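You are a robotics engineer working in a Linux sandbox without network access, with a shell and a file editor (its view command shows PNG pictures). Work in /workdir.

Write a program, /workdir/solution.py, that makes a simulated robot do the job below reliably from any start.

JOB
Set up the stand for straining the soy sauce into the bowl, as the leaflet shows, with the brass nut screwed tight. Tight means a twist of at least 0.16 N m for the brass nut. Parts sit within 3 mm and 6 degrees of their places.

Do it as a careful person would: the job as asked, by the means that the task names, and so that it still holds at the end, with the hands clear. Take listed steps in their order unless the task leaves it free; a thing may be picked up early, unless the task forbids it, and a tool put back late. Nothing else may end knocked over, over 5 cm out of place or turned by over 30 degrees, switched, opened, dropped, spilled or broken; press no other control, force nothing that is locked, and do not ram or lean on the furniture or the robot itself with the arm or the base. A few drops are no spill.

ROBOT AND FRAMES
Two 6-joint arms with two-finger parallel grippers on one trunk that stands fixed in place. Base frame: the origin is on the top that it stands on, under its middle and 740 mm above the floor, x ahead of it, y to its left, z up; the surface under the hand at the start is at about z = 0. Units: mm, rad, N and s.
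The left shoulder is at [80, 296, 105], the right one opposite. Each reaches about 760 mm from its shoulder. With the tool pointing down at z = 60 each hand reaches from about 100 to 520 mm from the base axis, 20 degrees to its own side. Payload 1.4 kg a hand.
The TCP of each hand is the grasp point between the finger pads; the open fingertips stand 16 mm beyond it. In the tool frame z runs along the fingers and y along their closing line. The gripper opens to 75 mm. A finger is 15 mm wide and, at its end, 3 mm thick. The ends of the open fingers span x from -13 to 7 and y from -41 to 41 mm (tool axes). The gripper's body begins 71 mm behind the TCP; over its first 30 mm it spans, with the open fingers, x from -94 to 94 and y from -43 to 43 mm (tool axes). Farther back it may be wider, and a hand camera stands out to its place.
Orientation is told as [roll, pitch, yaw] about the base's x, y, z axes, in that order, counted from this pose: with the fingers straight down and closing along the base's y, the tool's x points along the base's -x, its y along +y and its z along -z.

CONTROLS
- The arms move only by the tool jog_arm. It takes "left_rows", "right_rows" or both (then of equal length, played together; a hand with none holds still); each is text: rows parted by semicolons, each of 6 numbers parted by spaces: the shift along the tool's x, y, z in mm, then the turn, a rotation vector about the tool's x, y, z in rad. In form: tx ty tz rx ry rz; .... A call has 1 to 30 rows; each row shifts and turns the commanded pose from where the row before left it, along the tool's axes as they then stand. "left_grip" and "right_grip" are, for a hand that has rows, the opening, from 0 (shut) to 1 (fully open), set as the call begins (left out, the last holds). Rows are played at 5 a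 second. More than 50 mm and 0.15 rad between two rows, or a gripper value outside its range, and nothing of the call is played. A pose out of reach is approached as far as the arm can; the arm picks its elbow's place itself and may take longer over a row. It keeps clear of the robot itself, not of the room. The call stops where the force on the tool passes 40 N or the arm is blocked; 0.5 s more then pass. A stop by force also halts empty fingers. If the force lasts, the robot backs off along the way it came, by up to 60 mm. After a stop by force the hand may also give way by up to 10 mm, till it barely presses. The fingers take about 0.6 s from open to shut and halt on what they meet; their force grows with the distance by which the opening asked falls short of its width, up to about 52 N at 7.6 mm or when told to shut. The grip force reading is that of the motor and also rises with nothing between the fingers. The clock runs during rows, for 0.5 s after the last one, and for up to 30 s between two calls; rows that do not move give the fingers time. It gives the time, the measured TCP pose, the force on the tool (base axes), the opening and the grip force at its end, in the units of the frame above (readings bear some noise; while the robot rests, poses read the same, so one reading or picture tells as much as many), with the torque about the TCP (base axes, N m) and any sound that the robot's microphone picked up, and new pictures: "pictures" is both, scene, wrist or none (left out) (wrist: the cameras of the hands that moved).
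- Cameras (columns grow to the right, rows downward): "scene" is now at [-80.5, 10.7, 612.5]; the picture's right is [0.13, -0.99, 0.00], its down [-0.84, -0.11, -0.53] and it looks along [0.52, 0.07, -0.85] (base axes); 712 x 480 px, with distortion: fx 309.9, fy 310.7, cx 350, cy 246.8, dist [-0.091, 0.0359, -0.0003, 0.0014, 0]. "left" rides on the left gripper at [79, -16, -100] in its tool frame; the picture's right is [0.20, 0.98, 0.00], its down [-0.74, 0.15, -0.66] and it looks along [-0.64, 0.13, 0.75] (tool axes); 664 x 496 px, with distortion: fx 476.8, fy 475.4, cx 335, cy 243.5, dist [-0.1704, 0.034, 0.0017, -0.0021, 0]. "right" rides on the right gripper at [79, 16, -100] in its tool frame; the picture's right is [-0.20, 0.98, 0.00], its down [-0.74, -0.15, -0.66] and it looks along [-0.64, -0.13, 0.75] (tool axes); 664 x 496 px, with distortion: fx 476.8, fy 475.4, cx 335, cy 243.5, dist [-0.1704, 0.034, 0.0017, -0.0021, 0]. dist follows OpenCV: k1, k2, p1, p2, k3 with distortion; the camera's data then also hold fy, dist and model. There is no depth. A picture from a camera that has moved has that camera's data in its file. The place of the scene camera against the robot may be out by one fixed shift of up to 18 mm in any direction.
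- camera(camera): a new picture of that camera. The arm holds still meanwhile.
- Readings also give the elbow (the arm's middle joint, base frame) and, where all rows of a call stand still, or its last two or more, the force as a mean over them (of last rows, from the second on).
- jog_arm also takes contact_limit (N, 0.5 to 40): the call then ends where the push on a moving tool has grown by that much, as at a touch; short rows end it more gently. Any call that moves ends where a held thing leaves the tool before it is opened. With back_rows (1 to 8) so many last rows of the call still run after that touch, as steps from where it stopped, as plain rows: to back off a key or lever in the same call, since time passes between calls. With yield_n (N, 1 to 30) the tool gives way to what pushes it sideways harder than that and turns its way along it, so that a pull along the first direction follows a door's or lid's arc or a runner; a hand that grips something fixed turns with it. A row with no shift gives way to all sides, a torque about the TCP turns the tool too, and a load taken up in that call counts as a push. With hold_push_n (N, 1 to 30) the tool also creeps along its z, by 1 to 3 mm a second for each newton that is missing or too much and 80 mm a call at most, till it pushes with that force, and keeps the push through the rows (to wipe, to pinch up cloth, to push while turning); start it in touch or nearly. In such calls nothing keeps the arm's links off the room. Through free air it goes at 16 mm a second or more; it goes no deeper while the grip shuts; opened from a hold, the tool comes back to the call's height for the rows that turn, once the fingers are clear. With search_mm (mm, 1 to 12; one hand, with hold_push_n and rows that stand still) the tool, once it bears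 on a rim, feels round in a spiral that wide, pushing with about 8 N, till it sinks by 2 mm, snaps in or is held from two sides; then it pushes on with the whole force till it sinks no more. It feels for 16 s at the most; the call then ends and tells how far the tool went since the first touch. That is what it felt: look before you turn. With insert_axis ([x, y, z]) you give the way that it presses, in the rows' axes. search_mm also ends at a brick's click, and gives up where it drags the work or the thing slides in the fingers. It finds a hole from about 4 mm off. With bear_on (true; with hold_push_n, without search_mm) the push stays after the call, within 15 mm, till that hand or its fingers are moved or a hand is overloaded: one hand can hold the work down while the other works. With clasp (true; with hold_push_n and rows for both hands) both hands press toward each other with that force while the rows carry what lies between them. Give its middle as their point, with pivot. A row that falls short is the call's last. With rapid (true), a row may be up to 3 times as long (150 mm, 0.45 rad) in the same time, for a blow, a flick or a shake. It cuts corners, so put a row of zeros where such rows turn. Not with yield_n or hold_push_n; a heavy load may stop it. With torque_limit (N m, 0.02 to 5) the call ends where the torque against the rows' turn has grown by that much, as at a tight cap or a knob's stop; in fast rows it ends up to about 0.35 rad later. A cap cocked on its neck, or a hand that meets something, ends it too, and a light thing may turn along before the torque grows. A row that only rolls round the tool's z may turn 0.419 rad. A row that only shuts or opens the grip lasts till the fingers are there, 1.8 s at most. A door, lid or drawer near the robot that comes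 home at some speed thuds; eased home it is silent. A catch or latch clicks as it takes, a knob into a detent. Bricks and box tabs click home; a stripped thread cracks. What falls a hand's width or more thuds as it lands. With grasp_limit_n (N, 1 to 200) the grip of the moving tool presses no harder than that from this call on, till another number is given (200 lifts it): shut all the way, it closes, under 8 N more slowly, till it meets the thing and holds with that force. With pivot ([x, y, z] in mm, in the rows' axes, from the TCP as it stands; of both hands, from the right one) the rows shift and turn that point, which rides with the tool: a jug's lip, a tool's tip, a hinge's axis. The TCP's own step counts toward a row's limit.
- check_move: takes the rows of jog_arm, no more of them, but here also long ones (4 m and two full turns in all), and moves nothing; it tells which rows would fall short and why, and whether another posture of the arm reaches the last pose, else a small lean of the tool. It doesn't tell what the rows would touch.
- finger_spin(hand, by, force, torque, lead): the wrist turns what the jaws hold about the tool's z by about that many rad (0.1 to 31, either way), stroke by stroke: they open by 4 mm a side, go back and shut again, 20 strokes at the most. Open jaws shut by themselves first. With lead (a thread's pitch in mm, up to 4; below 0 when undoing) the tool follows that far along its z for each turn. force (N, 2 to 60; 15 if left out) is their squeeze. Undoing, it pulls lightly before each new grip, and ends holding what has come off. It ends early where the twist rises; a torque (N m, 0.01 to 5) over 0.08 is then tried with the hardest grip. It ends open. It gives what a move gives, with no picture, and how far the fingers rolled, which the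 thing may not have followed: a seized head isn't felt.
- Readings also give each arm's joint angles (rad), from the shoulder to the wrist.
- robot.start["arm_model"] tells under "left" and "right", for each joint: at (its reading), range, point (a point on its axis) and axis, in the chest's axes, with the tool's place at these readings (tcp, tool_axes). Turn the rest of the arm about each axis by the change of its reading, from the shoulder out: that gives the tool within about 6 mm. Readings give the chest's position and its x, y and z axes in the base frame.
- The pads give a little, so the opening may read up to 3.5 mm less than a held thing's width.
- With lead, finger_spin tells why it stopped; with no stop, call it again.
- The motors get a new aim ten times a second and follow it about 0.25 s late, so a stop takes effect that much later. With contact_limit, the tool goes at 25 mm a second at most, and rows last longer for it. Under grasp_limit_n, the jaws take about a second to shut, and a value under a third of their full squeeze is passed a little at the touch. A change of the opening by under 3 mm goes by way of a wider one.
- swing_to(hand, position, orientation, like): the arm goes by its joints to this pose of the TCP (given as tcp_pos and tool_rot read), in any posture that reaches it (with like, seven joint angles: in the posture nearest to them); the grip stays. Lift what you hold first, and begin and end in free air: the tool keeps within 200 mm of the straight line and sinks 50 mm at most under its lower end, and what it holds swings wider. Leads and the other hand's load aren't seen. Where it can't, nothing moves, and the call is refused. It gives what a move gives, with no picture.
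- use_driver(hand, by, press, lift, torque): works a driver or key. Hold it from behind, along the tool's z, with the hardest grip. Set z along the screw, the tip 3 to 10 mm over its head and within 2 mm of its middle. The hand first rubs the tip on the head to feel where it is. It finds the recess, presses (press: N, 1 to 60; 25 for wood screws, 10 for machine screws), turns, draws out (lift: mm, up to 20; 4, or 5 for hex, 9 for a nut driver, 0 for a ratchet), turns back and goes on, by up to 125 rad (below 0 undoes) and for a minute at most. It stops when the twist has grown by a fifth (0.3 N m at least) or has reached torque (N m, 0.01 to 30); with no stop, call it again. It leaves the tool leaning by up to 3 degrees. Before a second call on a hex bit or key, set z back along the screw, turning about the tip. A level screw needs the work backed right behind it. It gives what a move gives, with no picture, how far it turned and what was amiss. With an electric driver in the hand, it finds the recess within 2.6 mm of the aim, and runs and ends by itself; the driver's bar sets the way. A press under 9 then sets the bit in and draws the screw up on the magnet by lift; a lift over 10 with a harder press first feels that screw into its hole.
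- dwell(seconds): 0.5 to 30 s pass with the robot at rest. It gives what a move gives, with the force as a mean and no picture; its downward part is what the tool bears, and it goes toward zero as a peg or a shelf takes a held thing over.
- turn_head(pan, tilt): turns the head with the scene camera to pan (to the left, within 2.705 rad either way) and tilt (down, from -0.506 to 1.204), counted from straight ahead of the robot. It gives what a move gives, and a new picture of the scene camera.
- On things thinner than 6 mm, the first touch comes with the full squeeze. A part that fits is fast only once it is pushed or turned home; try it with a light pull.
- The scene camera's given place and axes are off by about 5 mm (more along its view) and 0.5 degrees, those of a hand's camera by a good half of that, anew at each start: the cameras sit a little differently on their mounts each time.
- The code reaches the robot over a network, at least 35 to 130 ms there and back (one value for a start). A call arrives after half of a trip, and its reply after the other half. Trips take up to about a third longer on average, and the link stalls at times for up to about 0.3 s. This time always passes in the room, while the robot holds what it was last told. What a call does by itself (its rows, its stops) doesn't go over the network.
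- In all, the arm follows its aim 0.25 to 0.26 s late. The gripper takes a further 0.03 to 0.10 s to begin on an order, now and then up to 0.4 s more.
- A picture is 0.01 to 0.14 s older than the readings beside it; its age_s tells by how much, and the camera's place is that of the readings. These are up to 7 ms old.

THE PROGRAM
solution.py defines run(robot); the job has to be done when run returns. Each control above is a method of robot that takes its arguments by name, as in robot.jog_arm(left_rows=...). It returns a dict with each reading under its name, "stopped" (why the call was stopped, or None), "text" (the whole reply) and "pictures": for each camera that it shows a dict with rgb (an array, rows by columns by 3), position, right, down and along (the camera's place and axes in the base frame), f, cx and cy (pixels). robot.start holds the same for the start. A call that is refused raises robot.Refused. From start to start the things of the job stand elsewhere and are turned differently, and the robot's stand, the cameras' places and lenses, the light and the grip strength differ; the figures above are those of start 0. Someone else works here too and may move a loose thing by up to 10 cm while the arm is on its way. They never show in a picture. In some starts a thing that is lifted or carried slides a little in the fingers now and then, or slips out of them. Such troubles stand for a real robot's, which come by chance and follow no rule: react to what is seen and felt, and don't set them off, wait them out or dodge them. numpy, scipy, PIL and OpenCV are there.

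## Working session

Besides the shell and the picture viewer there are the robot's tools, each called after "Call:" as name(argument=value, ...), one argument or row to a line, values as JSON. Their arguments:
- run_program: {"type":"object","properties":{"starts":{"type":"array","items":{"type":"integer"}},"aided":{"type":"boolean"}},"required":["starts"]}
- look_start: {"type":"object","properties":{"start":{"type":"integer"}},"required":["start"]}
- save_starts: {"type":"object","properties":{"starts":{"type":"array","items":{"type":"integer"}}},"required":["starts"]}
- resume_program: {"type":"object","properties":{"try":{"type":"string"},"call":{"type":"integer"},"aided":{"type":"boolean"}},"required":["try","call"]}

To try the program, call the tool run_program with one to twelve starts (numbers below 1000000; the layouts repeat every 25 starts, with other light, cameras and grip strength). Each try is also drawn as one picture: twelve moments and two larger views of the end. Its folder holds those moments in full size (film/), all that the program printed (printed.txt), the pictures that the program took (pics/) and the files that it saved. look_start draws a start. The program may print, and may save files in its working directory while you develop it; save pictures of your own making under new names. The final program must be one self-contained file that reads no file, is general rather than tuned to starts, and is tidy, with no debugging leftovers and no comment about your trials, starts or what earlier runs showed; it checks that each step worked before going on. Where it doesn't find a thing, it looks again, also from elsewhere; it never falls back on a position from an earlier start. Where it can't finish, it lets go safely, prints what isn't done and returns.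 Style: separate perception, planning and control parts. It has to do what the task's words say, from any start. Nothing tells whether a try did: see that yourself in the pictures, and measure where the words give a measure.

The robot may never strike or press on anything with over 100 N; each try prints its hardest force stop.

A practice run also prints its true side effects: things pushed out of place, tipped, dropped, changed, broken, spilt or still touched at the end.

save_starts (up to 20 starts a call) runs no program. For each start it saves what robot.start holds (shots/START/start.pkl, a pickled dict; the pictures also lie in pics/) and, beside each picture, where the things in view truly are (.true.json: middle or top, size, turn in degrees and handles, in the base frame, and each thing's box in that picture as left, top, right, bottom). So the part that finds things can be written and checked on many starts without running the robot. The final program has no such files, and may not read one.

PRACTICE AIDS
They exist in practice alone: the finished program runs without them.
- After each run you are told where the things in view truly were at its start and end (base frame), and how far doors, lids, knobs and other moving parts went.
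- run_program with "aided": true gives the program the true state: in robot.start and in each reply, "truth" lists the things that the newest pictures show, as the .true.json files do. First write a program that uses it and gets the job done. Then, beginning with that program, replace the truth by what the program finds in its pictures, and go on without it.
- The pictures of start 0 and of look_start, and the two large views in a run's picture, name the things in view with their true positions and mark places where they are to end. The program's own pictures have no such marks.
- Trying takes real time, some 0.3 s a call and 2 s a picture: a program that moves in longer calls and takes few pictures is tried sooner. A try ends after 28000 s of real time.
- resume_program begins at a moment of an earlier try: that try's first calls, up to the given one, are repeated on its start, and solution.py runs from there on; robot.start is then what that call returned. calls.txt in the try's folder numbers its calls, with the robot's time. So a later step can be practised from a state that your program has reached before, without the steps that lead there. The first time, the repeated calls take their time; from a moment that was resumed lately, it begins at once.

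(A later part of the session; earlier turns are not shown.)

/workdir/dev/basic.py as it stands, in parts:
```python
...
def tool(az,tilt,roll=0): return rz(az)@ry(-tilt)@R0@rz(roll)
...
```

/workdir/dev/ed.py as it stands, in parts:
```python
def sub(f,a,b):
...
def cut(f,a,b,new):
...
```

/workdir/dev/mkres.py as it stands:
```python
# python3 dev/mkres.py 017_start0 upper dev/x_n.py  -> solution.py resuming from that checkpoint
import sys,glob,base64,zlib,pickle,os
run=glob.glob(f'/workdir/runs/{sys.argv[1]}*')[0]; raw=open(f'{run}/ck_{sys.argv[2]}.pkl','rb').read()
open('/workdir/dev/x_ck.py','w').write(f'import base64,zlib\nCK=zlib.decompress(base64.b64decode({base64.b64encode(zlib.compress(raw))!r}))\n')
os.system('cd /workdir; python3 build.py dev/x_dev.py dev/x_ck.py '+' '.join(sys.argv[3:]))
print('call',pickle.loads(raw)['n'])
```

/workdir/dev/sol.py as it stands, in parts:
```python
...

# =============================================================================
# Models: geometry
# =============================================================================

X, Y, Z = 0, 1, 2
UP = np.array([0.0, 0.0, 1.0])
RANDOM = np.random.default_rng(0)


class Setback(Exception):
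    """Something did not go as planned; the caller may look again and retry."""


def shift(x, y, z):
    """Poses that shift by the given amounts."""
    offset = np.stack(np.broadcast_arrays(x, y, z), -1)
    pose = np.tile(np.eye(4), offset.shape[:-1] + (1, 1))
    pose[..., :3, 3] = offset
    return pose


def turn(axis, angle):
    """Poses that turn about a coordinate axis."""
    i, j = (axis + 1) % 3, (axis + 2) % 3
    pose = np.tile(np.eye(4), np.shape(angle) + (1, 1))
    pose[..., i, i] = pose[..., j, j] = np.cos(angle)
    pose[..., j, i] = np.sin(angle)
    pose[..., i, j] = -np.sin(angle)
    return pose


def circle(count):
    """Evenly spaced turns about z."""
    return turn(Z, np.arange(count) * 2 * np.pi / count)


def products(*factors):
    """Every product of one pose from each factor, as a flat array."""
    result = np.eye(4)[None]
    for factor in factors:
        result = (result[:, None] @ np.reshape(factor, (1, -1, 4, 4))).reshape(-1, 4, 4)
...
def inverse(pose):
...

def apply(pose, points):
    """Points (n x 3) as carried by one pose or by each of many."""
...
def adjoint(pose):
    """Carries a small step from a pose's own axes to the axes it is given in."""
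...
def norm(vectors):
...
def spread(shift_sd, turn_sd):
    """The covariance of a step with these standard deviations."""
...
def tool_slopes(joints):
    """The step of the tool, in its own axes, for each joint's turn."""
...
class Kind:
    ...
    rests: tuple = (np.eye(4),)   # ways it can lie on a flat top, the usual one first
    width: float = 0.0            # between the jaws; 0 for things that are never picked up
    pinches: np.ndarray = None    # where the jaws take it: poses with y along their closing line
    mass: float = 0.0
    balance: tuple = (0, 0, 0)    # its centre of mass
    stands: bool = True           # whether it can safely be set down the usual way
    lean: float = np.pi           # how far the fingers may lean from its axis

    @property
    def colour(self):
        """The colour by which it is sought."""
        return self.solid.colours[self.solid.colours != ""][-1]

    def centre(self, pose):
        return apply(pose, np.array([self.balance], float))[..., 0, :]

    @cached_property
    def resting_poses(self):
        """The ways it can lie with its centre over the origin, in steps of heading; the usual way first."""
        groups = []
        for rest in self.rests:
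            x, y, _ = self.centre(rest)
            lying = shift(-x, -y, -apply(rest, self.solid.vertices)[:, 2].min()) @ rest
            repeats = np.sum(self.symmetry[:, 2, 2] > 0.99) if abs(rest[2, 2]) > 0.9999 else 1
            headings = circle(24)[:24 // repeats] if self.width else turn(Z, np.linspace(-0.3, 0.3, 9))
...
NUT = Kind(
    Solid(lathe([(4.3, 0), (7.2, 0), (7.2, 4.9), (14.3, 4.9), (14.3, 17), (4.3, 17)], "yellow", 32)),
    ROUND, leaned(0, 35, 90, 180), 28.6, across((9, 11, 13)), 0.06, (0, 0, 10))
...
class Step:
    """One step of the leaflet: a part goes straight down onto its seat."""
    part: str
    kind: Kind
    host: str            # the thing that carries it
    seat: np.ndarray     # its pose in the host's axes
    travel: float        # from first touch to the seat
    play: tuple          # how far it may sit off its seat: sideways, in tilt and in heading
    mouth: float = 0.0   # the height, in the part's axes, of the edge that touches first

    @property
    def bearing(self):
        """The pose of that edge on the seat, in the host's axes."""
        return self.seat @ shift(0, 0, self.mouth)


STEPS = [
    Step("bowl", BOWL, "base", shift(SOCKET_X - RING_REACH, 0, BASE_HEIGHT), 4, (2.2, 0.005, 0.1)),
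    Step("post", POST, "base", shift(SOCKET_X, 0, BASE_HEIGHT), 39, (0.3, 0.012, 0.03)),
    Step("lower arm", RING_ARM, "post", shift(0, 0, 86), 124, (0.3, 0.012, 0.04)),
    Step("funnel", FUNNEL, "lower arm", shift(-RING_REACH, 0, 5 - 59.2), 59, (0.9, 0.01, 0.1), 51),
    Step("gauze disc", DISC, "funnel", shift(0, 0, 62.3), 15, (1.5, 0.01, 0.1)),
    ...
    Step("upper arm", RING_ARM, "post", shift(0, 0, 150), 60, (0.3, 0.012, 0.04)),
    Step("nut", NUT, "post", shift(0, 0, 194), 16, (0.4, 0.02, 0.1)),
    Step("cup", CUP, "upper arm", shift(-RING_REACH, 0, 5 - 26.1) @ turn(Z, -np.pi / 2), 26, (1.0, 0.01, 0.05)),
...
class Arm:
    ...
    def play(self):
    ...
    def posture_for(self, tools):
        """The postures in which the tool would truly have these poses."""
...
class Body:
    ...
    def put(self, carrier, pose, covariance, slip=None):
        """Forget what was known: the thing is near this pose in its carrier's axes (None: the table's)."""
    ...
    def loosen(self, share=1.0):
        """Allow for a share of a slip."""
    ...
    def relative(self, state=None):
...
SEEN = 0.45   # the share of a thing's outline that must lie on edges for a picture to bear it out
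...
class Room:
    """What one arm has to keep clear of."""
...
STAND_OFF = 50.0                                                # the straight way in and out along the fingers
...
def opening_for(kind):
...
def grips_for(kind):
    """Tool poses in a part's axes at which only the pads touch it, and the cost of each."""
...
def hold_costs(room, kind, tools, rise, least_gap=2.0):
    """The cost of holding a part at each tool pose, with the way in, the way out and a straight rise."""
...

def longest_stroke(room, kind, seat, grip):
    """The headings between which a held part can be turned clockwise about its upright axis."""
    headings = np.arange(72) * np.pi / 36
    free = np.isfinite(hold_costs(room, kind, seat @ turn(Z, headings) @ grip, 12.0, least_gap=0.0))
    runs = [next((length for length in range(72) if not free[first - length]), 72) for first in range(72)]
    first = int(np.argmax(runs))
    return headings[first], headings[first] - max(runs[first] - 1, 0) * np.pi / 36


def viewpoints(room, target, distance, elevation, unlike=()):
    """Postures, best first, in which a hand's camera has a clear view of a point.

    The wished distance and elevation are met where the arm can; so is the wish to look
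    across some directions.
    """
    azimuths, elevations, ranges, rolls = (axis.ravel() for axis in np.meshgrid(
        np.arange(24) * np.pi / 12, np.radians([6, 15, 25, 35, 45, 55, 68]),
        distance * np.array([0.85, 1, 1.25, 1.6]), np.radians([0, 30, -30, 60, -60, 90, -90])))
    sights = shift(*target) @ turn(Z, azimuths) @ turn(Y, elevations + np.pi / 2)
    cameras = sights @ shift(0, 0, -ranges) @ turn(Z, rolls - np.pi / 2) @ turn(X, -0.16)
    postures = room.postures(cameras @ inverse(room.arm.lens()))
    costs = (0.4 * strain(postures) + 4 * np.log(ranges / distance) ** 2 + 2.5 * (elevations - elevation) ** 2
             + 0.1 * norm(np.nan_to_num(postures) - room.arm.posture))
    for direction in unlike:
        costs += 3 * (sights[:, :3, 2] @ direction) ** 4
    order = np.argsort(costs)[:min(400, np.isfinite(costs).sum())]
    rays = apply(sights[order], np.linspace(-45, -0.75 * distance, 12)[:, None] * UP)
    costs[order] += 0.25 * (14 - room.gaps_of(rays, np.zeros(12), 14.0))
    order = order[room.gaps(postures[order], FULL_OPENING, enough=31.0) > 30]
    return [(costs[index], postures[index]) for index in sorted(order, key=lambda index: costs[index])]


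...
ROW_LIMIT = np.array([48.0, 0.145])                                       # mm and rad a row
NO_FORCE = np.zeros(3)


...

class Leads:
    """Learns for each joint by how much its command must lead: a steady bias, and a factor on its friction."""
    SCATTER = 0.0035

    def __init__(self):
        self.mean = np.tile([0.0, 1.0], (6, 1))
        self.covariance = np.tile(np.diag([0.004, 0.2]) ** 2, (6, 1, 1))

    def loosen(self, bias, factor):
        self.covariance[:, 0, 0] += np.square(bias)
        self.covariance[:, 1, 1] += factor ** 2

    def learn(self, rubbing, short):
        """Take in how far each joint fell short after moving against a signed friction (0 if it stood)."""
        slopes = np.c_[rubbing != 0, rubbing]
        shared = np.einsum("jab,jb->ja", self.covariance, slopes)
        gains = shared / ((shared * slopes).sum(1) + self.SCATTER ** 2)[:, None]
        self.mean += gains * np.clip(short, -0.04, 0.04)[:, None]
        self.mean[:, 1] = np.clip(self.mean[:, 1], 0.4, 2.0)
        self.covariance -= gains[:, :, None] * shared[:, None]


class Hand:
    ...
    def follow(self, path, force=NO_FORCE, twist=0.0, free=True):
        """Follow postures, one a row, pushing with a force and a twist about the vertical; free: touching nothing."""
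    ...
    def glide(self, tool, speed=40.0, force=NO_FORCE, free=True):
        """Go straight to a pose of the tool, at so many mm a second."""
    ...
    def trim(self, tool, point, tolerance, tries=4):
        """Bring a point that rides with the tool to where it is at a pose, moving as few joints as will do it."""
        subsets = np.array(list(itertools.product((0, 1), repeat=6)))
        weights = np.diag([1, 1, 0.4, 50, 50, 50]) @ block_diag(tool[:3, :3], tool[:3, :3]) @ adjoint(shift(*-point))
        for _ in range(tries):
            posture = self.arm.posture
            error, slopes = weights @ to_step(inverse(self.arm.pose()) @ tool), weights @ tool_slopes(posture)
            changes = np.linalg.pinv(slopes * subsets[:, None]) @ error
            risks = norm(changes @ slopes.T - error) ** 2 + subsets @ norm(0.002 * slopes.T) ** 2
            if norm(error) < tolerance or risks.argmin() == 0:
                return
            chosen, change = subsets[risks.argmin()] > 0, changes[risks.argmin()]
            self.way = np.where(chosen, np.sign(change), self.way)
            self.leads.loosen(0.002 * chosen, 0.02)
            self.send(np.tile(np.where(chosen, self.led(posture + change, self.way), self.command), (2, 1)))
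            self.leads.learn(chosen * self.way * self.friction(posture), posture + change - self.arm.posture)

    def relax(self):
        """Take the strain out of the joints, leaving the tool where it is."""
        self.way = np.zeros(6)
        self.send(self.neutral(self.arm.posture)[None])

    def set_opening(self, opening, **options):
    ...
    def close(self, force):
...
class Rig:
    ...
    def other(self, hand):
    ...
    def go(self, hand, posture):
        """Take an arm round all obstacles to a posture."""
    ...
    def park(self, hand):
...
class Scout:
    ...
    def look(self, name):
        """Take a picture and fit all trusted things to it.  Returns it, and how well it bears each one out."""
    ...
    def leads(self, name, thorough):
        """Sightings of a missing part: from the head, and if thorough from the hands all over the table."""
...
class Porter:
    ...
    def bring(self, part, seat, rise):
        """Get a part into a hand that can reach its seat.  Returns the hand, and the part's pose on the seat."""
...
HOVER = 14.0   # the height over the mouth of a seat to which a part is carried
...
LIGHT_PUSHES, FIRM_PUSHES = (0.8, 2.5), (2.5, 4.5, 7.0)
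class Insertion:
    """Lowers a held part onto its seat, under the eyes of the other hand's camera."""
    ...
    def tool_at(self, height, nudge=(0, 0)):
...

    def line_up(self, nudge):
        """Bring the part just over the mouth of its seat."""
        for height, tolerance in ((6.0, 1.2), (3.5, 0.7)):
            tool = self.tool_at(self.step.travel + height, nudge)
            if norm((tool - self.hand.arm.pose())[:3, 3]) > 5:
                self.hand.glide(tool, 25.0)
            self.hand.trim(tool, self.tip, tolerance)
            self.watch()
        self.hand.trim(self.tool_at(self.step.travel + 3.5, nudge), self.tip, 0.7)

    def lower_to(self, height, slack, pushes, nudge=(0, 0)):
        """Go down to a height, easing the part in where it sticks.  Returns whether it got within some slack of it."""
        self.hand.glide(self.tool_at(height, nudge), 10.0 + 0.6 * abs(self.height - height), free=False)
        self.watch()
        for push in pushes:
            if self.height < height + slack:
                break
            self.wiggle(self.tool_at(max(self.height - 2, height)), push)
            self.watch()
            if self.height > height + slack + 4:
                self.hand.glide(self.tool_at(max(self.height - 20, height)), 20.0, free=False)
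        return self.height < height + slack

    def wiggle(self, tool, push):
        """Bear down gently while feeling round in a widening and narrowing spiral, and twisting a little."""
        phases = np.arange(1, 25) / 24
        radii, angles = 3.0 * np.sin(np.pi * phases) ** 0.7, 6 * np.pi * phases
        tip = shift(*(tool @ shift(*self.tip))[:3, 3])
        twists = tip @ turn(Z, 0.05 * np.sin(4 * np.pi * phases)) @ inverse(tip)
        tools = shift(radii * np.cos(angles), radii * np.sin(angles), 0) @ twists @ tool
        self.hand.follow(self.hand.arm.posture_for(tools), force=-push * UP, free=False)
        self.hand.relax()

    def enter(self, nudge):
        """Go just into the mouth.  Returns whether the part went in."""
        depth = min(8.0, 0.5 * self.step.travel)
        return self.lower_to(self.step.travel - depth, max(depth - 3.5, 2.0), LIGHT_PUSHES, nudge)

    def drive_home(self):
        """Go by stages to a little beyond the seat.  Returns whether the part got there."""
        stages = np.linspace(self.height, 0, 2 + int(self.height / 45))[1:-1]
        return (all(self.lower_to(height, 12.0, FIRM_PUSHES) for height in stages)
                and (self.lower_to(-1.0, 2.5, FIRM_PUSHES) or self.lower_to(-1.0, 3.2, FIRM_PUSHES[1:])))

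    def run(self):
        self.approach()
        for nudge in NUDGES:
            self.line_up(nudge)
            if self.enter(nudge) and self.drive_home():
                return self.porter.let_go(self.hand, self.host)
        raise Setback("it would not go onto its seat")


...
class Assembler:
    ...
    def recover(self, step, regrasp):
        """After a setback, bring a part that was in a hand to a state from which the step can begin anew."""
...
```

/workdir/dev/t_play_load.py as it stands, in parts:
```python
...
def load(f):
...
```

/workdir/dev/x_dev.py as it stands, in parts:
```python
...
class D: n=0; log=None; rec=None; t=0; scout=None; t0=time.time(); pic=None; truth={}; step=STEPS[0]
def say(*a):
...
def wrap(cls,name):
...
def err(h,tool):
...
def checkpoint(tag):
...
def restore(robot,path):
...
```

```bash
cd /workdir; cut -c1-220 runs/020_start0/log.txt | grep -v "  reg" | sed -n 12,140p
```

```text
[423 719s] glide left [ 0.  0. 30.] err [-0.4  0.2  0.6 -2.3 -2.   0.6] F [0.3, 1.7, -5.2] 28.6
[424 719s] hold nut True tcp [-1.7 -3.6 20. ] z [0.38, 0.64, -0.66] | off [-192.   253.2 -172.2] [11.8 -2.4] yaw -93
[425 726s] travel left 3 [-0.53, 0.14, 1.28, 0.92, -0.01, -0.03] short [-6.6  7.4  1.7 -6.7  9.3 -5.7]
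[426 726s] RELOCATE nut False [0. 0. 0. 0. 0. 0.]
[426 726s] hold nut True tcp [-2.  -3.8 20.2] z [0.38, 0.66, -0.65] | off [-0.3  3.  43.2] [14.6  3.6] yaw -1580
[426 726s] stroke 5.497787143782138 3.839724354387525
[427 731s] travel left 3 [-0.73, 0.38, 0.96, 1.28, 0.68, -0.8] short [-4.8 -2.2 12.6 -2.5  2.8 -6.6]
[428 731s] hold nut True tcp [-1.9 -3.6 20. ] z [0.38, 0.65, -0.66] | off [ 2.1  0.3 32.4] [-10.3  -1.4] yaw -786
[429 733s] opening right 75.0 -> 75.0 0.0
[430 738s] travel right 2 [1.42, -0.43, 2.5, -0.23, -1.14, -1.56] short [ 3.7 -6.2  6.9 -5.4 -5.9 -5.5]
[430 738s] aim right [430.2  70.4 230.8] dir [0.58, 0.81, -0.1] range 350
[431 738s] SLIP spacer
[431 738s] hold nut True tcp [-2.  -3.8 20.1] z [0.38, 0.65, -0.66] | off [ 1.9 -0.5 32.9] [-13.5   1.2] yaw -780
[432 742s] travel right 2 [0.44, -0.75, 2.69, -0.29, 0.35, -1.85] short [-13.4  -2.    1.4   4.9  16.7   1.5]
[432 742s] aim right [430.2  70.4 230.8] dir [0.11, 0.99, -0.1] range 351
[433 742s] hold nut True tcp [-2.4 -4.6 20.1] z [0.38, 0.65, -0.66] | off [ 2.8 -0.5 33. ] [-12.1   1.2] yaw -779
[434 745s] SW 10 4 short [  1.8 -13.7  11.2  -1.4  -0.9   5.6] c [-0.  0.  0. -0.  0.  0.] tip [ 1.7 -2.9 -2.2]
[435 748s] SW 10 4 short [  1.8 -11.3   4.4   2.7  -1.8   4.1] c [ 0.  0.  0.  0. -0. -0.] tip [ 1.7 -2.5 -2.9]
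[436 750s] SW 10 4 short [-1.9 -3.4 -7.8 13.7  0.5  4.2] c [-0.  0.  0.  0.  0. -0.] tip [ 2.4 -1.4 -2.6]
[437 752s] SW 10 4 short [  1.6 -10.3   0.8   7.   -2.6   3.1] c [ 0. -0.  0.  0.  0. -0.] tip [ 2.2 -2.4 -3.2]
[438 755s] SW 10 4 short [-2.  -8.5 -2.3  9.1 -0.7  1.2] c [ 0.6 -3.7  2.2 -0.7 -5.2  2.1] tip [ 2.  -1.3 -2.8]
[439 757s] SW 10 4 short [  0.8 -10.3   2.7   7.5   3.5   2.4] c [ 3.4 -1.8  2.4 -1.5 -4.5 -0.7] tip [ 2.4 -2.6 -3.2]
[440 760s] SW 10 4 short [ 0.9 -4.2 -9.6 17.  -4.   0.7] c [ 0.7  0.3  0.2  0.6  0.4 -0.4] tip [ 2.6 -1.6 -3.1]
[441 762s] SW 10 2 short [-0.9 -6.6 -1.3  9.4  2.8  1.1] c [-0. -0. -0. -0. -0. -0.] tip [ 2.2 -2.1 -2.4]
[442 764s] SW 10 2 short [-0.6 -5.5 -3.3 10.7  0.3 -0.7] c [ 0.  0. -0. -0.  0.  0.] tip [ 2.2 -1.7 -2.3]
[443 766s] SW 10 2 short [-2.  -5.6 -3.4  7.5 -2.5  4.4] c [ 0. -0. -0.  0.  0.  0.] tip [ 2.3 -0.5 -2.5]
[444 768s] SW 10 2 short [ -2.  -10.   -1.4  10.1  -0.6   3.6] c [ 0. -0.  0. -0.  0. -0.] tip [ 3.2 -1.7 -3.6]
[445 770s] SW 10 2 short [ -1.1  -2.1 -13.1  13.1   0.1   6.1] c [-2.9 -0.8  2.4 -1.2 -2.4 -0.6] tip [ 0.7 -2.6 -4.3]
[446 772s] SW 10 2 short [ -3.8  -0.5 -10.3  18.1  -0.7  -6.5] c [-1.6 -2.5  0.9  1.6 -1.1  1. ] tip [ 2.  -0.3 -1.1]
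[447 774s] SW 10 2 short [ -1.5   5.  -22.1  26.9  -0.1  -2.8] c [-0.8 -0.2  0.2  3.   1.  -2. ] tip [ 1.8 -1.  -2.7]
[448 776s] SW 6 3 short [-1.6  2.1 -1.8  9.8 -0.9  5. ] c [ 0. -0. -0. -0. -0. -0.] tip [ 1.8 -0.7  1.4]
[449 778s] SW 6 3 short [ -1.3   6.5 -17.1  19.6  -3.    3.8] c [-0. -0. -0.  0.  0.  0.] tip [ 1.8 -0.3 -0.6]
[450 780s] SW 6 3 short [  0.3   6.4 -13.4  20.4  -4.9   1.7] c [-0.  0.  0. -0.  0. -0.] tip [ 2.  -1.   0.7]
[451 783s] SW 6 3 short [ -3.8   2.6 -18.6  24.7   0.3  -0.1] c [ 0. -0. -0.  0. -0. -0.] tip [ 3.2 -0.6 -2.5]
[452 785s] SW 6 3 short [-5.3  0.2 -8.3 18.8  1.4 -1.5] c [0.5 1.1 1.1 0.6 1.5 1.9] tip [ 3.7  0.3 -1.6]
[453 787s] SW 6 3 short [-3.2  1.4 -9.8 18.4 -2.9  2.9] c [-2.2 -0.8  1.7  1.   0.5  1.3] tip [ 2.2 -0.8 -0.9]
[454 789s] SW 6 3 short [ -2.5   2.9 -18.2  23.4  -4.9   2.8] c [ 1.9 -1.7 -2.5 -2.3  3.7 -2.1] tip [ 4.2  0.5 -0. ]
[455 792s] SW 16 5 short [ -4.4  -3.8 -10.3  20.5   0.3  -5. ] c [-0. -0.  0. -0. -0.  0.] tip [ 3.9 -0.7 -2.9]
[456 794s] SW 16 5 short [-3.8 -6.2 -8.9 18.7  2.3 -1.9] c [ 0.  0. -0.  0. -0.  0.] tip [ 3.7 -1.5 -3.8]
[457 797s] SW 16 5 short [ -5.6   2.  -23.1  28.2   3.8   1.9] c [ 0.  0.  0.  0.  0. -0.] tip [ 3.6 -0.9 -4.1]
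[458 800s] SW 16 5 short [ -7.8   0.8 -19.   26.1   0.2   1.7] c [-0.  0.  0.  0.  0. -0.] tip [ 4.5  0.5 -3.3]
[459 802s] SW 16 5 short [-7.7 -4.1 -9.4 17.7  3.8 -1.1] c [ 1.5  0.8  4.7 -2.8 -1.1 -0.9] tip [ 4.5  0.3 -4.9]
[460 805s] SW 16 5 short [ -7.5   5.  -28.8  32.5   1.9  -4.4] c [ 2.6 -1.6  3.3  3.2  1.7  0.9] tip [ 3.8  2.8 -4.8]
[461 807s] SW 16 5 short [ -6.5   3.5 -24.6  28.7   2.3  -3.1] c [-3.1  0.4 -2.9 -0.7  0.4 -0.6] tip [ 3.4 -1.4 -3. ]
[462 807s] SLIP nut
[463 807s] SLIP nut
[463 807s] hold nut True tcp [-3.9 -7.1 21.8] z [0.38, 0.64, -0.66] | off [ 6.7 -0.8 21.3] [-13.   -1.7] yaw -785
[464 812s] ILC [ -5.2   5.6 -28.4  34.8  -1.   -4.3] [ 4.  -0.1 -3.4]
[465 814s] ILC [-0.  -6.7 13.  -9.4  0.5 -0.4] [ 0.2 -0.2  0.5]
[467 814s] hold nut True tcp [-3.3 -6.1 22.5] z [0.38, 0.63, -0.68] | off [-0.8 -0.6 20.3] [-15.9  -8.8] yaw -772
[468 818s] ILC [ -0.    4.5 -11.8   6.3   3.3   1.3] [-0.6 -0.2 -1.5]
[469 821s] ILC [-1.2 -4.   7.1 -4.4  3.2 -3.3] [ 0.3 -0.1  0. ]
[471 821s] hold nut True tcp [-3.1 -5.9 22.5] z [0.39, 0.62, -0.68] | off [ 0.1 -0.  20.3] [ 3.9 -0.1] yaw -777
[472 825s] PECK [-0.4  3.9 -7.5  7.2 -0.8  2.6] [ 0.4  0.  -0.1]
[474 825s] hold nut True tcp [-3.2 -6.  22.4] z [0.39, 0.62, -0.68] | off [ 0.2 -0.2 14.5] [-7.7  4.4] yaw -785
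[474 825s] H [ 0.2 -0.2 14.5]
[477 828s] hold nut True tcp [-3.3 -6.  22.4] z [0.39, 0.62, -0.68] | off [ 0.1 -0.5 14.7] [-9.6  7. ] yaw -781
[477 828s] PUSH 1 [ 0.1 -0.5 14.7]
[480 832s] hold nut True tcp [-3.4 -6.1 22.5] z [0.39, 0.62, -0.68] | off [-0.1 -0.5 14.4] [-8.2  8.2] yaw -777
[480 832s] PUSH 2.5 [-0.1 -0.5 14.4]
[481 836s] sweep 4.95 err [ 2.7  2.1 -7.2 -4.2  4.6  6.2] F [3.6, -4.9, 4.7] M [0.02, 0.07, 0.13] 28.6
[482 838s] sweep 4.39 err [ 1.9  0.6 -7.9 -0.1  9.3  1. ] F [-5.7, 0.4, -6.1] M [0.03, -0.08, 0.08] 28.6
[483 840s] sweep 3.84 err [ 2.4  0.1 -7.2  0.4  9.7  6.3] F [-8.3, -1.8, -7.4] M [0.13, -0.04, 0.12] 28.6
[484 840s] SLIP post
[485 840s] hold nut True tcp [-3.4 -6.  22.5] z [0.39, 0.61, -0.69] | off [ 0.5 -1.5  7.3] [ 3.2 -2.7] yaw -2432
[485 840s] H [ 0.5 -1.5  7.3]
[485 840s] CHECKPOINT nut1 485
```

```bash
cd /workdir; for r in 017_start0 017_start2 017_start6 017_start8; do echo $r; grep -E "=====|WIGGLE|LINEUP|SETBACK|SETDOWN|seat " runs/$r/log.txt | cut -c1-110 | awk '{$1="";print}' | tr '\n' '|' | sed 's/=====/\n/g' | cut -c1-600; echo; done; cat dev/ed.py
```

```text
017_start0
 58s] 
 bowl| 154s] LINEUP (0, 0)| 179s] WIGGLE 2.5 [-2. -0.3 -1.5 3.1 10.8 0.5]| 184s] seat bowl True [-0.4 -0.4 0.1 0.5 -3.9 0. ]| 184s] 
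 post| 219s] LINEUP (0, 0)| 245s] WIGGLE 0.8 [-0.5 -0.2 -4.9 4.6 11.6 2.6]| 253s] seat post True [ 0.4 2.3 -0. 3.1 4. 57.3]| 253s] 
 lower arm| 294s] LINEUP (0, 0)| 319s] WIGGLE 2.5 [-0.7 -0.5 -9.3 0.7 11.4 16.2]| 327s] WIGGLE 4.5 [ -0.4 -0.1 -12.5 10.3 13.7 -5. ]| 336s] seat lower arm True [ 0.1 -0.3 -0.2 1.5 -2.3 -27.3]| 336s] 
 funnel| 378s] LINEUP (0, 0)| 409s] seat funnel True [ 0.6 -0.2 -0. -0.7 -4.2 0. ]| 409s] 
 gauze disc| 454s] LINEUP (0, 0)| 487s] seat gauze disc True [ 0.1 0.5 0.9 11.2 16.9 -0. ]| 487s] 
 spacer| 504s] SETBACK it is not where it was| 532s] SETDOWN [400. 336. 8.] tilt 0.00| 580s] LINEUP (0, 0)| 603s] seat spacer True [ 0.3 0.1 -0.4 9.1 -13.5 10.3]| 603s] 
 upper arm| 650s] LINEUP (0, 0)| 674s] WIGGLE 0.8 [-3.2 2.7 -4.8 7.9 22.3 4.2]| 689s] WIGGLE 2.5 [ 0.6 -0. -8.7 16. 30.9 4.7]| 695s] seat upper arm True [ 0.2 0. 0. 3.1 -4.9 6.2]|

017_start2
 60s] 
 bowl| 142s] LINEUP (0, 0)| 166s] seat bowl True [-0.5 1.5 -0.1 4.2 -3.4 0. ]| 166s] 
 post| 206s] LINEUP (0, 0)| 230s] WIGGLE 0.8 [ 0.3 -0.9 -5.1 2.7 16.6 -5. ]| 242s] WIGGLE 2.5 [ 0.9 -1.6 -4. 8.7 11. -2.3]| 247s] seat post True [-0.1 0.7 0.9 -0.6 3.5 48.9]| 247s] 
 lower arm| 289s] LINEUP (0, 0)| 321s] WIGGLE 2.5 [ -2.2 0.5 -15.3 11.2 9.5 -16.2]| 329s] WIGGLE 4.5 [ 0.2 -0.2 -16.9 11. 12.3 49.2]| 342s] WIGGLE 2.5 [ -2. -0.9 -10.8 7.8 17.5 -3.7]| 350s] WIGGLE 4.5 [ -0.7 -0.7 -14.5 9.7 15.9 -4. ]| 355s] seat lower arm True [ 0.5 -0.2 -0.1 1.1 -6.5 -25.8]| 355s] 
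 funnel| 396s] LINEUP (0, 0)| 422s] WIGGLE 0.8 [ -2.4 -1.9 -7.5 -19.2 11. 10.7]| 438s] WIGGLE 2.5 [ -0.2 -2.3 -6.4 -46.4 33. -31.1]| 444s] seat funnel True [ 0.6 0.1 0.1 12.9 0.4 -0. ]| 444s] 
 gauze disc| 491s] LINEUP (0, 0)| 515s] WIGGLE 0.8 [ -0.1 -2.3 -6.4 -17.7 12.3 6.4]| 526s] seat gauze disc True [ 1.1 0.4 -0. 25.1 -20.8 -0. ]| 526s] 
 spacer| 548s] SETBACK it is not where it was| 607s] LINEUP (0, 0)| 631s] WIGGLE 2.5 [ -0.5 -0.3 -16.7 106.3 86. 25.6]| 639s] WIGGLE 4.5 [ -0.7 0.6 -21.8 -5.4 -2.8 -3. ]| 649s] seat spacer True [ 0.2 -0.6 -0.5 -10.5 -10.1 -12. ]| 649s] 
 upper arm| 690s] LINEUP (0, 0)| 719s] seat upper arm True [-0. -0. -0. 4.9 -4.4 2.4]|

017_start6
 63s] 
 bowl| 162s] LINEUP (0, 0)| 193s] WIGGLE 2.5 [-2.7 -1.5 -1.8 -5. 5.8 21.9]| 198s] seat bowl True [-1.4 0.7 0.2 4.2 -3.6 -0. ]| 198s] 
 post| 251s] LINEUP (0, 0)| 278s] WIGGLE 0.8 [ -0.1 -2. -5.8 1.8 12. -13.4]| 289s] WIGGLE 2.5 [ 0.3 -0.8 -1.8 0.9 -0.2 -2.9]| 293s] seat post True [ -0.2 0.3 0.9 14.4 3.3 -19.3]| 293s] 
 lower arm| 333s] LINEUP (0, 0)| 352s] WIGGLE 0.8 [-2.4 -2. -6.1 -5.5 24.4 -3.2]| 374s] WIGGLE 2.5 [-0.8 -1.6 -5.8 6.4 16.8 24.6]| 381s] seat lower arm True [-0.1 -0.2 -0.4 -3.7 0.5 -7.5]| 381s] 
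 funnel| 424s] LINEUP (0, 0)| 453s] WIGGLE 0.8 [-1.1 -2.5 -3.6 -2.4 7.1 -9.5]| 469s] seat funnel True [ 0.2 -0.9 0.6 0.1 0.2 0. ]| 469s] 
 gauze disc| 512s] LINEUP (0, 0)| 538s] seat gauze disc True [ 0.9 0.8 0.4 6.9 -27.3 -0. ]| 538s] 
 spacer| 575s] LINEUP (0, 0)| 603s] seat spacer True [-0.5 0.1 -0.6 7.1 -3.1 7.3]| 603s] 
 upper arm| 646s] LINEUP (0, 0)| 680s] WIGGLE 2.5 [ 0.6 -0.4 -8.8 -14.1 28.6 10.9]| 693s] seat upper arm True [-0.1 -0.1 0.2 -6.4 -7.8 2.8]|

017_start8
 65s] 
 bowl| 144s] LINEUP (0, 0)| 169s] WIGGLE 2.5 [ -0.7 0.8 -1.5 -11.4 7.1 8.3]| 175s] seat bowl True [ 0.5 0.1 0.3 -1.5 -3. 0. ]| 175s] 
 post| 214s] LINEUP (0, 0)| 230s] WIGGLE 0.8 [ -0.1 1.9 -4.8 -13.6 15.5 1.7]| 239s] seat post True [-0. -0.4 0.3 3.4 4.3 -5.9]| 239s] 
 lower arm| 260s] SETDOWN [ 190. -120. 0.] tilt 0.00| 333s] LINEUP (0, 0)| 366s] WIGGLE 2.5 [-0.6 0.2 -7.6 -4.6 -4. 1.3]| 376s] WIGGLE 4.5 [-1.4 -0.3 -9.9 -1.2 4.9 -3.5]| 385s] WIGGLE 7.0 [ -0.8 -0.3 -13.6 -5.1 9.2 6.5]| 399s] WIGGLE 2.5 [ 0.1 -0.1 -6.8 -4.1 17.3 2.2]| 409s] WIGGLE 4.5 [ 0.9 -1.3 -4.8 3.5 -4.7 -5.3]| 416s] seat lower arm True [ 0.2 -0.2 -0.1 -2.4 -2.6 14.9]| 416s] 
 funnel| 478s] LINEUP (0, 0)| 506s] WIGGLE 2.5 [ -1.6 -3.3 -9. -1.7 45.2 -31.1]| 518s] WIGGLE 2.5 [ 3.9 -7.2 51.9 66.8 22. -88.8]| 528s] WIGGLE 4.5 [ 3.3 -1. 42. 46.9 9.9 4.5]| 536s] WIGGLE 7.0 [-3.3 -1. 23.2 1.7 27. 35.7]| 551s] WIGGLE 4.5 [ -3.2 -1.6 26.4 31.8 69.4 -24.1]| 559s] WIGGLE 7.0 [-4.6 -4.6 15.7 9.9 33.2 -6.2]| 559s] LINEUP (0, 0)| 594s] WIGGLE 0.8 [-1.3 -0.8 -0.7 11.9 8.6 -2.3]| 604s] WIGGLE 2.5 [-1.9 -1. -7. 3. 30.3 1.7]| 617s] WIGGLE 2.5 [-4.6 1.4 -6.9 14. 39.6 4.4]| 631s] WIGGLE 2.5 [-0.6 0.3 1.6 26.7 16.8 25.3]| 641s] WIGGLE 4.5 [-1.8 2.8 0.8 7.1 7.9 0.6]| 650s] WIGGLE 7.0 [ 0
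 gauze disc| 871s] LINEUP (0, 0)| 903s] WIGGLE 0.8 [ -2.9 0.4 -5.2 -13.7 28.2 5.2]| 912s] WIGGLE 2.5 [ -1.3 -2.7 -8.2 3.1 24.3 -38.7]| 928s] WIGGLE 2.5 [ -3.1 -1. -1.1 -4.1 -29.4 -72.6]| 954s] SETBACK it lies 1.8 mm and 0 degrees off its seat| 1012s] SETBACK no way was found to hold it| 1012s] SETBACK no way was found to hold it| 1012s] SETBACK no way was found to hold it| 1012s] SETBACK no way was found to hold it| 1012s] SETBACK no way was found to hold it| 1012s] SETBACK no way was found to hold it| 1012s] SETBACK the gauze disc could not be fitted|

def sub(f,a,b):
    f='/workdir/'+f; s=open(f).read(); assert a in s,(f,a); open(f,'w').write(s.replace(a,b,1))
def cut(f,a,b,new):
    f='/workdir/'+f; s=open(f).read(); i=s.index(a); j=s.index(b,i) if b else len(s); open(f,'w').write(s[:i]+new+s[j:])
```

```bash
cd /workdir; cat > /tmp/e.py <<'EOF'
import sys; sys.path.insert(0,'/workdir/dev')
from ed import *
sub('src/25_kit.py','''    mouth: float = 0.0   # the height, in the part's axes, of the edge that touches first
''','''    mouth: float = 0.0   # the height, in the part's axes, of the edge that touches first
    thread: float = 0.0  # the last of its travel, down which it has to be screwed
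''')
sub('src/25_kit.py','16, (0.4, 0.02, 0.1)),','16, (0.4, 0.02, 0.1), thread=7.5),')
cut('src/42_plans.py','def longest_stroke','def viewpoints','''def best_stroke(world, part, seat):
    """The side, the grip and the headings with which a part on its seat is best turned clockwise."""
    grips, grip_costs = grips_for(part.kind)
    steps, choices = -np.arange(72) * np.pi / 36, []
    for side, arm in world.arms.items():
        room = Room(world, arm, [part], alone=True)
        worst = costs = hold_costs(room, part.kind, seat @ turn(Z, steps) @ grips[:, None], 10.0) + grip_costs[:, None]
        for length in range(1, 20):
            worst = np.maximum(worst, np.roll(costs, -length, 1))
            grip, first = np.unravel_index(worst.argmin(), worst.shape)
            choices.append((worst.min() + 60 / length, side, grips[grip], steps[first] + steps[:length + 1]))
    cost, *stroke = min(choices, key=lambda choice: choice[0])
    if not np.isfinite(cost):
        raise Setback("no way was found to turn it")
    return stroke


''')
sub('src/50_control.py','''NO_FORCE = np.zeros(3)
''','''RUN_UP = np.array([0.01, 0.015, 0.015, 0.015, -0.02, 0.02])               # rad that get a joint sliding smoothly
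NO_FORCE = np.zeros(3)
''')
sub('src/50_control.py','''class Leads:''','''def error_weights(tool, point):
    """Turns a step of the tool into a weighted error at a point that rides with it; sideways counts most."""
    return np.diag([1, 1, 0.4, 50, 50, 50]) @ block_diag(tool[:3, :3], tool[:3, :3]) @ adjoint(shift(*-point))


class Leads:''')
sub('src/50_control.py','''        subsets = np.array(list(itertools.product((0, 1), repeat=6)))
        weights = np.diag([1, 1, 0.4, 50, 50, 50]) @ block_diag(tool[:3, :3], tool[:3, :3]) @ adjoint(shift(*-point))
''','''        subsets, weights = np.array(list(itertools.product((0, 1), repeat=6))), error_weights(tool, point)
''')
sub('src/50_control.py','''    def relax(self):''','''    def swoop(self, tool, point, drop, free=True):
        """Bring a point of the tool straight down to where it is at a pose.

        Each joint either slides steadily or is set beforehand and stands still,
        so that the errors repeat and can be learnt.
        """
        goal, weights = self.arm.posture_for(tool), error_weights(tool, point)
        if not np.isfinite(goal).all():
            raise Setback(f"the {self.side} arm cannot reach so far")
        slopes, upward = weights @ tool_slopes(goal), weights[:, :3] @ tool[2, :3]
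        sliding = abs(np.linalg.pinv(slopes) @ upward) > 0.0015
        descent = goal + np.linspace(drop, 0, 1 + round(drop / 2.5))[:, None] * (np.linalg.pinv(slopes * sliding) @ upward)
        run_up = descent[0] + np.array([1, 1, 0.5])[:, None] * RUN_UP * ~sliding
        self.leads.loosen(0.003 * free, 0.0)
        self.follow(np.vstack([run_up, descent, goal]), free=free)

    def relax(self):''')
cut('src/64_fitting.py','    def line_up(self','    def wiggle','''    def line_up(self, nudge):
        """Bring the part just over the mouth of its seat, again and again till it comes to rest in line."""
        if self.height < self.step.travel + 2:
            self.hand.glide(self.tool_at(self.step.travel + 8), 25.0, free=False)
        for height in (8.0, 4.0, 4.0, 4.0):
            self.hand.swoop(self.tool_at(self.step.travel + height, nudge), self.tip, 10.0)
            self.watch()
            if height < 5 and norm(self.place[:2] - nudge) < 0.6 + 0.3 * self.step.play[0]:
                return

    def ease_to(self, height, slack, pushes):
        """Ease the part down where it has stuck short of a height.  Returns whether it got within some slack of it."""
        self.watch()
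        for push in pushes:
            if self.height < height + slack:
                break
            self.wiggle(self.tool_at(max(self.height - 2, height)), push)
            self.watch()
            if self.height > height + slack + 4:
                self.hand.glide(self.tool_at(max(self.height - 20, height)), 20.0, free=False)
        return self.height < height + slack

    def lower_to(self, height, slack, pushes):
        self.hand.glide(self.tool_at(height), 10.0 + 0.6 * abs(self.height - height), free=False)
        return self.ease_to(height, slack, pushes)

''')
sub('src/64_fitting.py','''    @property
    def height(self):
        """How far the part is over its seat."""
        return (inverse(self.host.pose() @ self.step.bearing) @ self.hand.arm.pose() @ shift(*self.tip))[2, 3]
''','''    @property
    def place(self):
        """Where that point is from its place on the seat, in the host's axes."""
        return (inverse(self.host.pose()) @ self.hand.arm.pose() @ shift(*self.tip) - self.step.bearing)[:3, 3]

    @property
    def height(self):
        return self.place[2]
''')
cut('src/64_fitting.py','    def enter(self','    def run(self','''    def enter(self, nudge):
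        """Go just into the mouth.  Returns whether the part went in."""
        depth = min(7.0, 0.5 * self.step.travel)
        self.hand.swoop(self.tool_at(self.step.travel - depth, nudge), self.tip, depth + 8, free=False)
        return self.ease_to(self.step.travel - depth, max(depth - 3.5, 2.0), LIGHT_PUSHES)

    def drive_home(self):
        """Go by stages to a little beyond the seat.  Returns whether the part got there."""
        stages = np.linspace(self.height, 0, 2 + int(self.height / 45))[1:-1]
        return (all(self.lower_to(height, 12.0, FIRM_PUSHES) for height in stages)
                and (self.lower_to(-1.0, 2.5, FIRM_PUSHES) or self.lower_to(-1.0, 3.2, FIRM_PUSHES[1:])))

''')
sub('src/64_fitting.py','if self.enter(nudge) and self.drive_home():','if self.enter(nudge) and (self.step.thread or self.drive_home()):')
open('/workdir/src/66_screwing.py','w').write('''# =============================================================================
# The job: screwing the nut tight
# =============================================================================

TURNING_GRIP = 15.0
STROKES = 70


class Screwing:
    """Turns a nut that hangs on its stud down in strokes, with a new grip for each, till it is tight."""

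    def __init__(self, scout, step):
        self.scout, self.rig, self.step = scout, scout.rig, step
        self.nut, self.post = scout.things[step.part], scout.things[step.host]
        side, self.grip, self.headings = best_stroke(scout.world, self.nut, self.post.pose() @ step.seat)
        self.hand = self.rig.hands[side]

    @property
    def height(self):
        return (self.nut.relative() - self.step.seat)[2, 3]

    def tools(self, headings):
        return self.post.pose() @ shift(0, 0, self.height) @ self.step.seat @ turn(Z, headings) @ self.grip

    def watch(self, doubt):
        """See how high the nut is on the stud, allowing for some mm of doubt."""
        self.nut.put(self.post, shift(0, 0, self.height) @ self.step.seat, spread((0.4, 0.4, doubt), 0.03))
        self.nut.trusted = True
        if self.scout.look(self.hand.side)[1].get(self.nut, 0.0) < SEEN:
            raise Setback("it is not seen on the stud")

    def sweep(self, headings, **options):
        self.hand.follow(self.hand.arm.posture_for(self.tools(np.r_[headings, headings[-1]])), **options)

    def stroke(self, force):
        """Grip, turn clockwise, open and go back.  Returns the twist that was read at the end of the turn."""
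        hand = self.hand
        hand.close(force)
        if abs(hand.arm.opening - NUT.width) > 4:
            raise Setback("the fingers did not close on it")
        self.sweep(self.headings, force=-UP, free=False)
        twist = self.rig.reply[hand.side + "_moment"][2]
        hand.relax()
        hand.set_opening(opening_for(NUT))
        self.sweep(self.headings[::-1])
        return twist

    def begin(self):
        hand = self.hand
        self.rig.park(self.rig.other(hand))
        hand.set_opening(opening_for(NUT))
        self.rig.go(hand, hand.arm.posture_for(self.tools(self.headings[0]) @ shift(0, 0, -STAND_OFF)))
        self.watch(3.0)
        hand.glide(self.tools(self.headings[0]))
''')
EOF
python3 /tmp/e.py; cat >> dev/x_dev.py <<'EOF'
@wrap(Hand,'swoop')
def _(old,self,tool,point,*a,**k):
    old(self,tool,point,*a,**k); say('swoop err',(apply(self.arm.pose(),point[None])-apply(tool,point[None]))[0],err(self,tool)[3:],'bias',self.leads.mean[:,0]*1e3,'f',np.round(self.leads.mean[:,1],2).tolist())
@wrap(Screwing,'sweep')
def _(old,self,h,**k):
    old(self,h,**k); r=self.rig.reply; s=self.hand.side; say('sweep',round(h[-1],2),'err',err(self.hand,self.tools(h[-1])),'F',r[s+'_force'],'M',r[s+'_moment'],self.hand.arm.opening,r[s+'_gripper_force'])
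@wrap(Screwing,'watch')
def _(old,self,*a):
    old(self,*a); say('NUT',(self.nut.relative()-self.step.seat)[:3,3].round(2).tolist(),self.nut.relative()[:2,2]*1e3,'hand err',err(self.hand,self.tools(self.headings[0])))
EOF
cat > dev/x_n.py <<'EOF'
def RUN(robot):
    A=restore(robot,CK); step=D.step=STEPS[7]; W=A.world; nut,post=A.things['nut'],A.things['post']
    for attempt in range(4):
        try:
            A.recover(step,False)
            hand,pose=A.porter.bring(nut,post.pose()@step.seat,step.travel+HOVER)
            Insertion(A.porter,hand,step,pose).run()
            break
        except Setback: pass
    checkpoint('nut1')
    S=Screwing(A.scout,step); say('STROKE',S.hand.side,S.grip[:3,3],S.grip[:3,2].round(2).tolist(),S.headings[[0,-1]].round(2).tolist())
    S.begin(); tw=[]; hard=0
    for k in range(45):
        S.watch(1.5)
        S.hand.trim(S.tools(S.headings[0]),np.zeros(3),2.0,2)
        t=S.stroke([10,10,10,15,15,22,22,30,30,60,60][hard]); tw.append(t)
        if hard or (k>3 and t>np.median(tw)+.1): hard+=1
        if hard>10: break
    S.watch(1.5)
    S.hand.glide(S.hand.arm.pose()@shift(0,0,-50))
    checkpoint('nut2')
EOF
python3 dev/mkres.py 017_start0 upper dev/x_n.py; cd dev; cat > t_st.py <<'EOF'
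import sys,glob,time
exec(open('/workdir/dev/sol.py').read()); exec(open('/workdir/dev/x_dev.py').read())
from t_play_load import load
run=glob.glob(f'/workdir/runs/{sys.argv[1]}*')[0]
class R:
    start=[r for r in load(run+'/rec.pkl') if r['k']=='call' and 'left_joint angles' in r['rep']][-1]['rep']
A=restore(R,run+'/ck_upper.pkl'); step=STEPS[7]
t=time.time(); side,grip,h=best_stroke(A.world,A.things['nut'],A.things['post'].pose()@step.seat); print(len(grips_for(NUT)[0]),side,grip[:3,3],grip[:3,2].round(2).tolist(),h[[0,-1]].round(2).tolist(),time.time()-t)
arm=A.world.arms[side]; print(arm.posture_for(A.things['post'].pose()@step.seat@turn(Z,h[[0,len(h)//2,-1]])@grip).round(2).tolist())
EOF
for s in 0 2 6; do python3 t_st.py 017_start$s; done
```

```text
call 409
324 left [-7.9  0.  19.3] [0.87, 0.0, -0.5] [-6.02, -7.68] 2.438854455947876
[[-0.79, 0.18, 1.46, 0.83, 0.84, -0.75], [-0.5, -0.07, 1.81, 0.41, -0.11, 0.01], [-0.26, 0.24, 1.37, 0.94, -0.91, 0.78]]
324 left [-7.9  0.  19.3] [0.87, 0.0, -0.5] [-6.02, -7.68] 2.2817394733428955
[[-0.8, 0.21, 1.42, 0.87, 0.86, -0.74], [-0.52, -0.06, 1.79, 0.42, -0.08, 0.04], [-0.28, 0.24, 1.37, 0.93, -0.89, 0.78]]
324 right [-7.9  0.  19.3] [0.87, 0.0, -0.5] [-4.97, -6.63] 1.6532044410705566
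[[0.12, 0.13, 1.5, 0.94, 0.95, -0.86], [0.41, -0.21, 1.92, 0.39, 0.03, 0.01], [0.69, 0.05, 1.6, 0.79, -0.84, 0.73]]
```

Call:
resume_program(
  try="017_start0",
  call=409,
)

```text
start 0: the program ran to its end; ended at 1251 s after 240 calls; force stops 0; side effects: none; picture: runs/021_start0/film.png
truly, at the start (base frame, mm): catch bowl middle [133.0, -111.0, 21.0], turned -105.0 degrees; square post middle [450.0, 235.0, 113.0], turned -90.0 degrees; ring arm middle [359.0, 466.0, 29.0], turned 22.0 degrees; steel funnel middle [465.0, -66.0, 47.0], turned 143.0 degrees; gauze disc middle [451.0, -296.0, 24.0], turned 18.0 degrees; red spacer middle [496.0, 170.0, 10.0], turned -70.0 degrees; ring arm middle [363.0, 315.0, 30.0], turned -90.0 degrees; strainer cup middle [280.0, -116.0, 30.0], turned 90.0 degrees; seed basket middle [240.0, -355.0, 17.0], turned -18.0 degrees; brass nut middle [240.0, 325.0, 17.0], turned 39.0 degrees; teal t-shirt middle [437.0, -435.0, 41.0]; blue board middle [365.0, -180.0, 16.0], turned -90.0 degrees; green board middle [365.0, 320.0, 17.0], turned -90.0 degrees; washing tub middle [445.0, -440.0, 35.0], turned 0.0 degrees; slate base middle [360.0, 70.0, 30.0], turned -90.0 degrees; blue straining cloth middle [591.0, 332.0, 15.0]
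truly, at the end (base frame, mm): catch bowl middle [325.0, 70.0, 41.0], turned -74.0 degrees; square post middle [429.0, 70.0, 125.0], turned -90.0 degrees; ring arm middle [366.0, 71.0, 191.0], turned -90.0 degrees; steel funnel middle [326.0, 71.0, 89.0], turned 136.0 degrees; gauze disc middle [326.0, 72.0, 129.0], turned 79.0 degrees; red spacer middle [429.0, 70.0, 160.0], turned 1.0 degrees; ring arm middle [367.0, 70.0, 127.0], turned -90.0 degrees; strainer cup middle [280.0, -116.0, 30.0], turned 90.0 degrees; seed basket middle [240.0, -355.0, 17.0], turned -18.0 degrees; brass nut middle [428.0, 71.0, 223.0], turned -44.0 degrees; slate base middle [360.0, 70.0, 30.0], turned -90.0 degrees; straining stand leaflet middle [620.0, -120.0, 133.0], turned -90.0 degrees; green board middle [365.0, 320.0, 17.0], turned -90.0 degrees; blue board middle [365.0, -180.0, 16.0], turned -90.0 degrees; blue straining cloth middle [591.0, 332.0, 15.0]
gs, headings[-1]])), **options)
    ~~~~~~~~~~~~~~~~^^^^^^^^^^^^^^^^^^^^^^^^^^^^^^^^^^^^^^^^^^^^^^^^^^^^^^^^^^^^^^^^^^^^^^^^^^^^^^^^^
  File "solution.py", line 1880, in follow
    self.send(self.led(path, np.array(ways)) + torques / STIFFNESS)
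    ~~~~~~~~~^^^^^^^^^^^^^^^^^^^^^^^^^^^^^^^^^^^^^^^^^^^^^^^^^^^^^^
  File "solution.py", line 1857, in send
    raise Setback(f"the {self.side} arm was stopped: {reply['stopped'] or 'a row fell short'}")
<run_path>.Setback: the left arm was stopped: stopped in row 21 (left hand): the held thing left the tool; the commanded pose is now the measured one

end 649 calls 1251s real 779s
```

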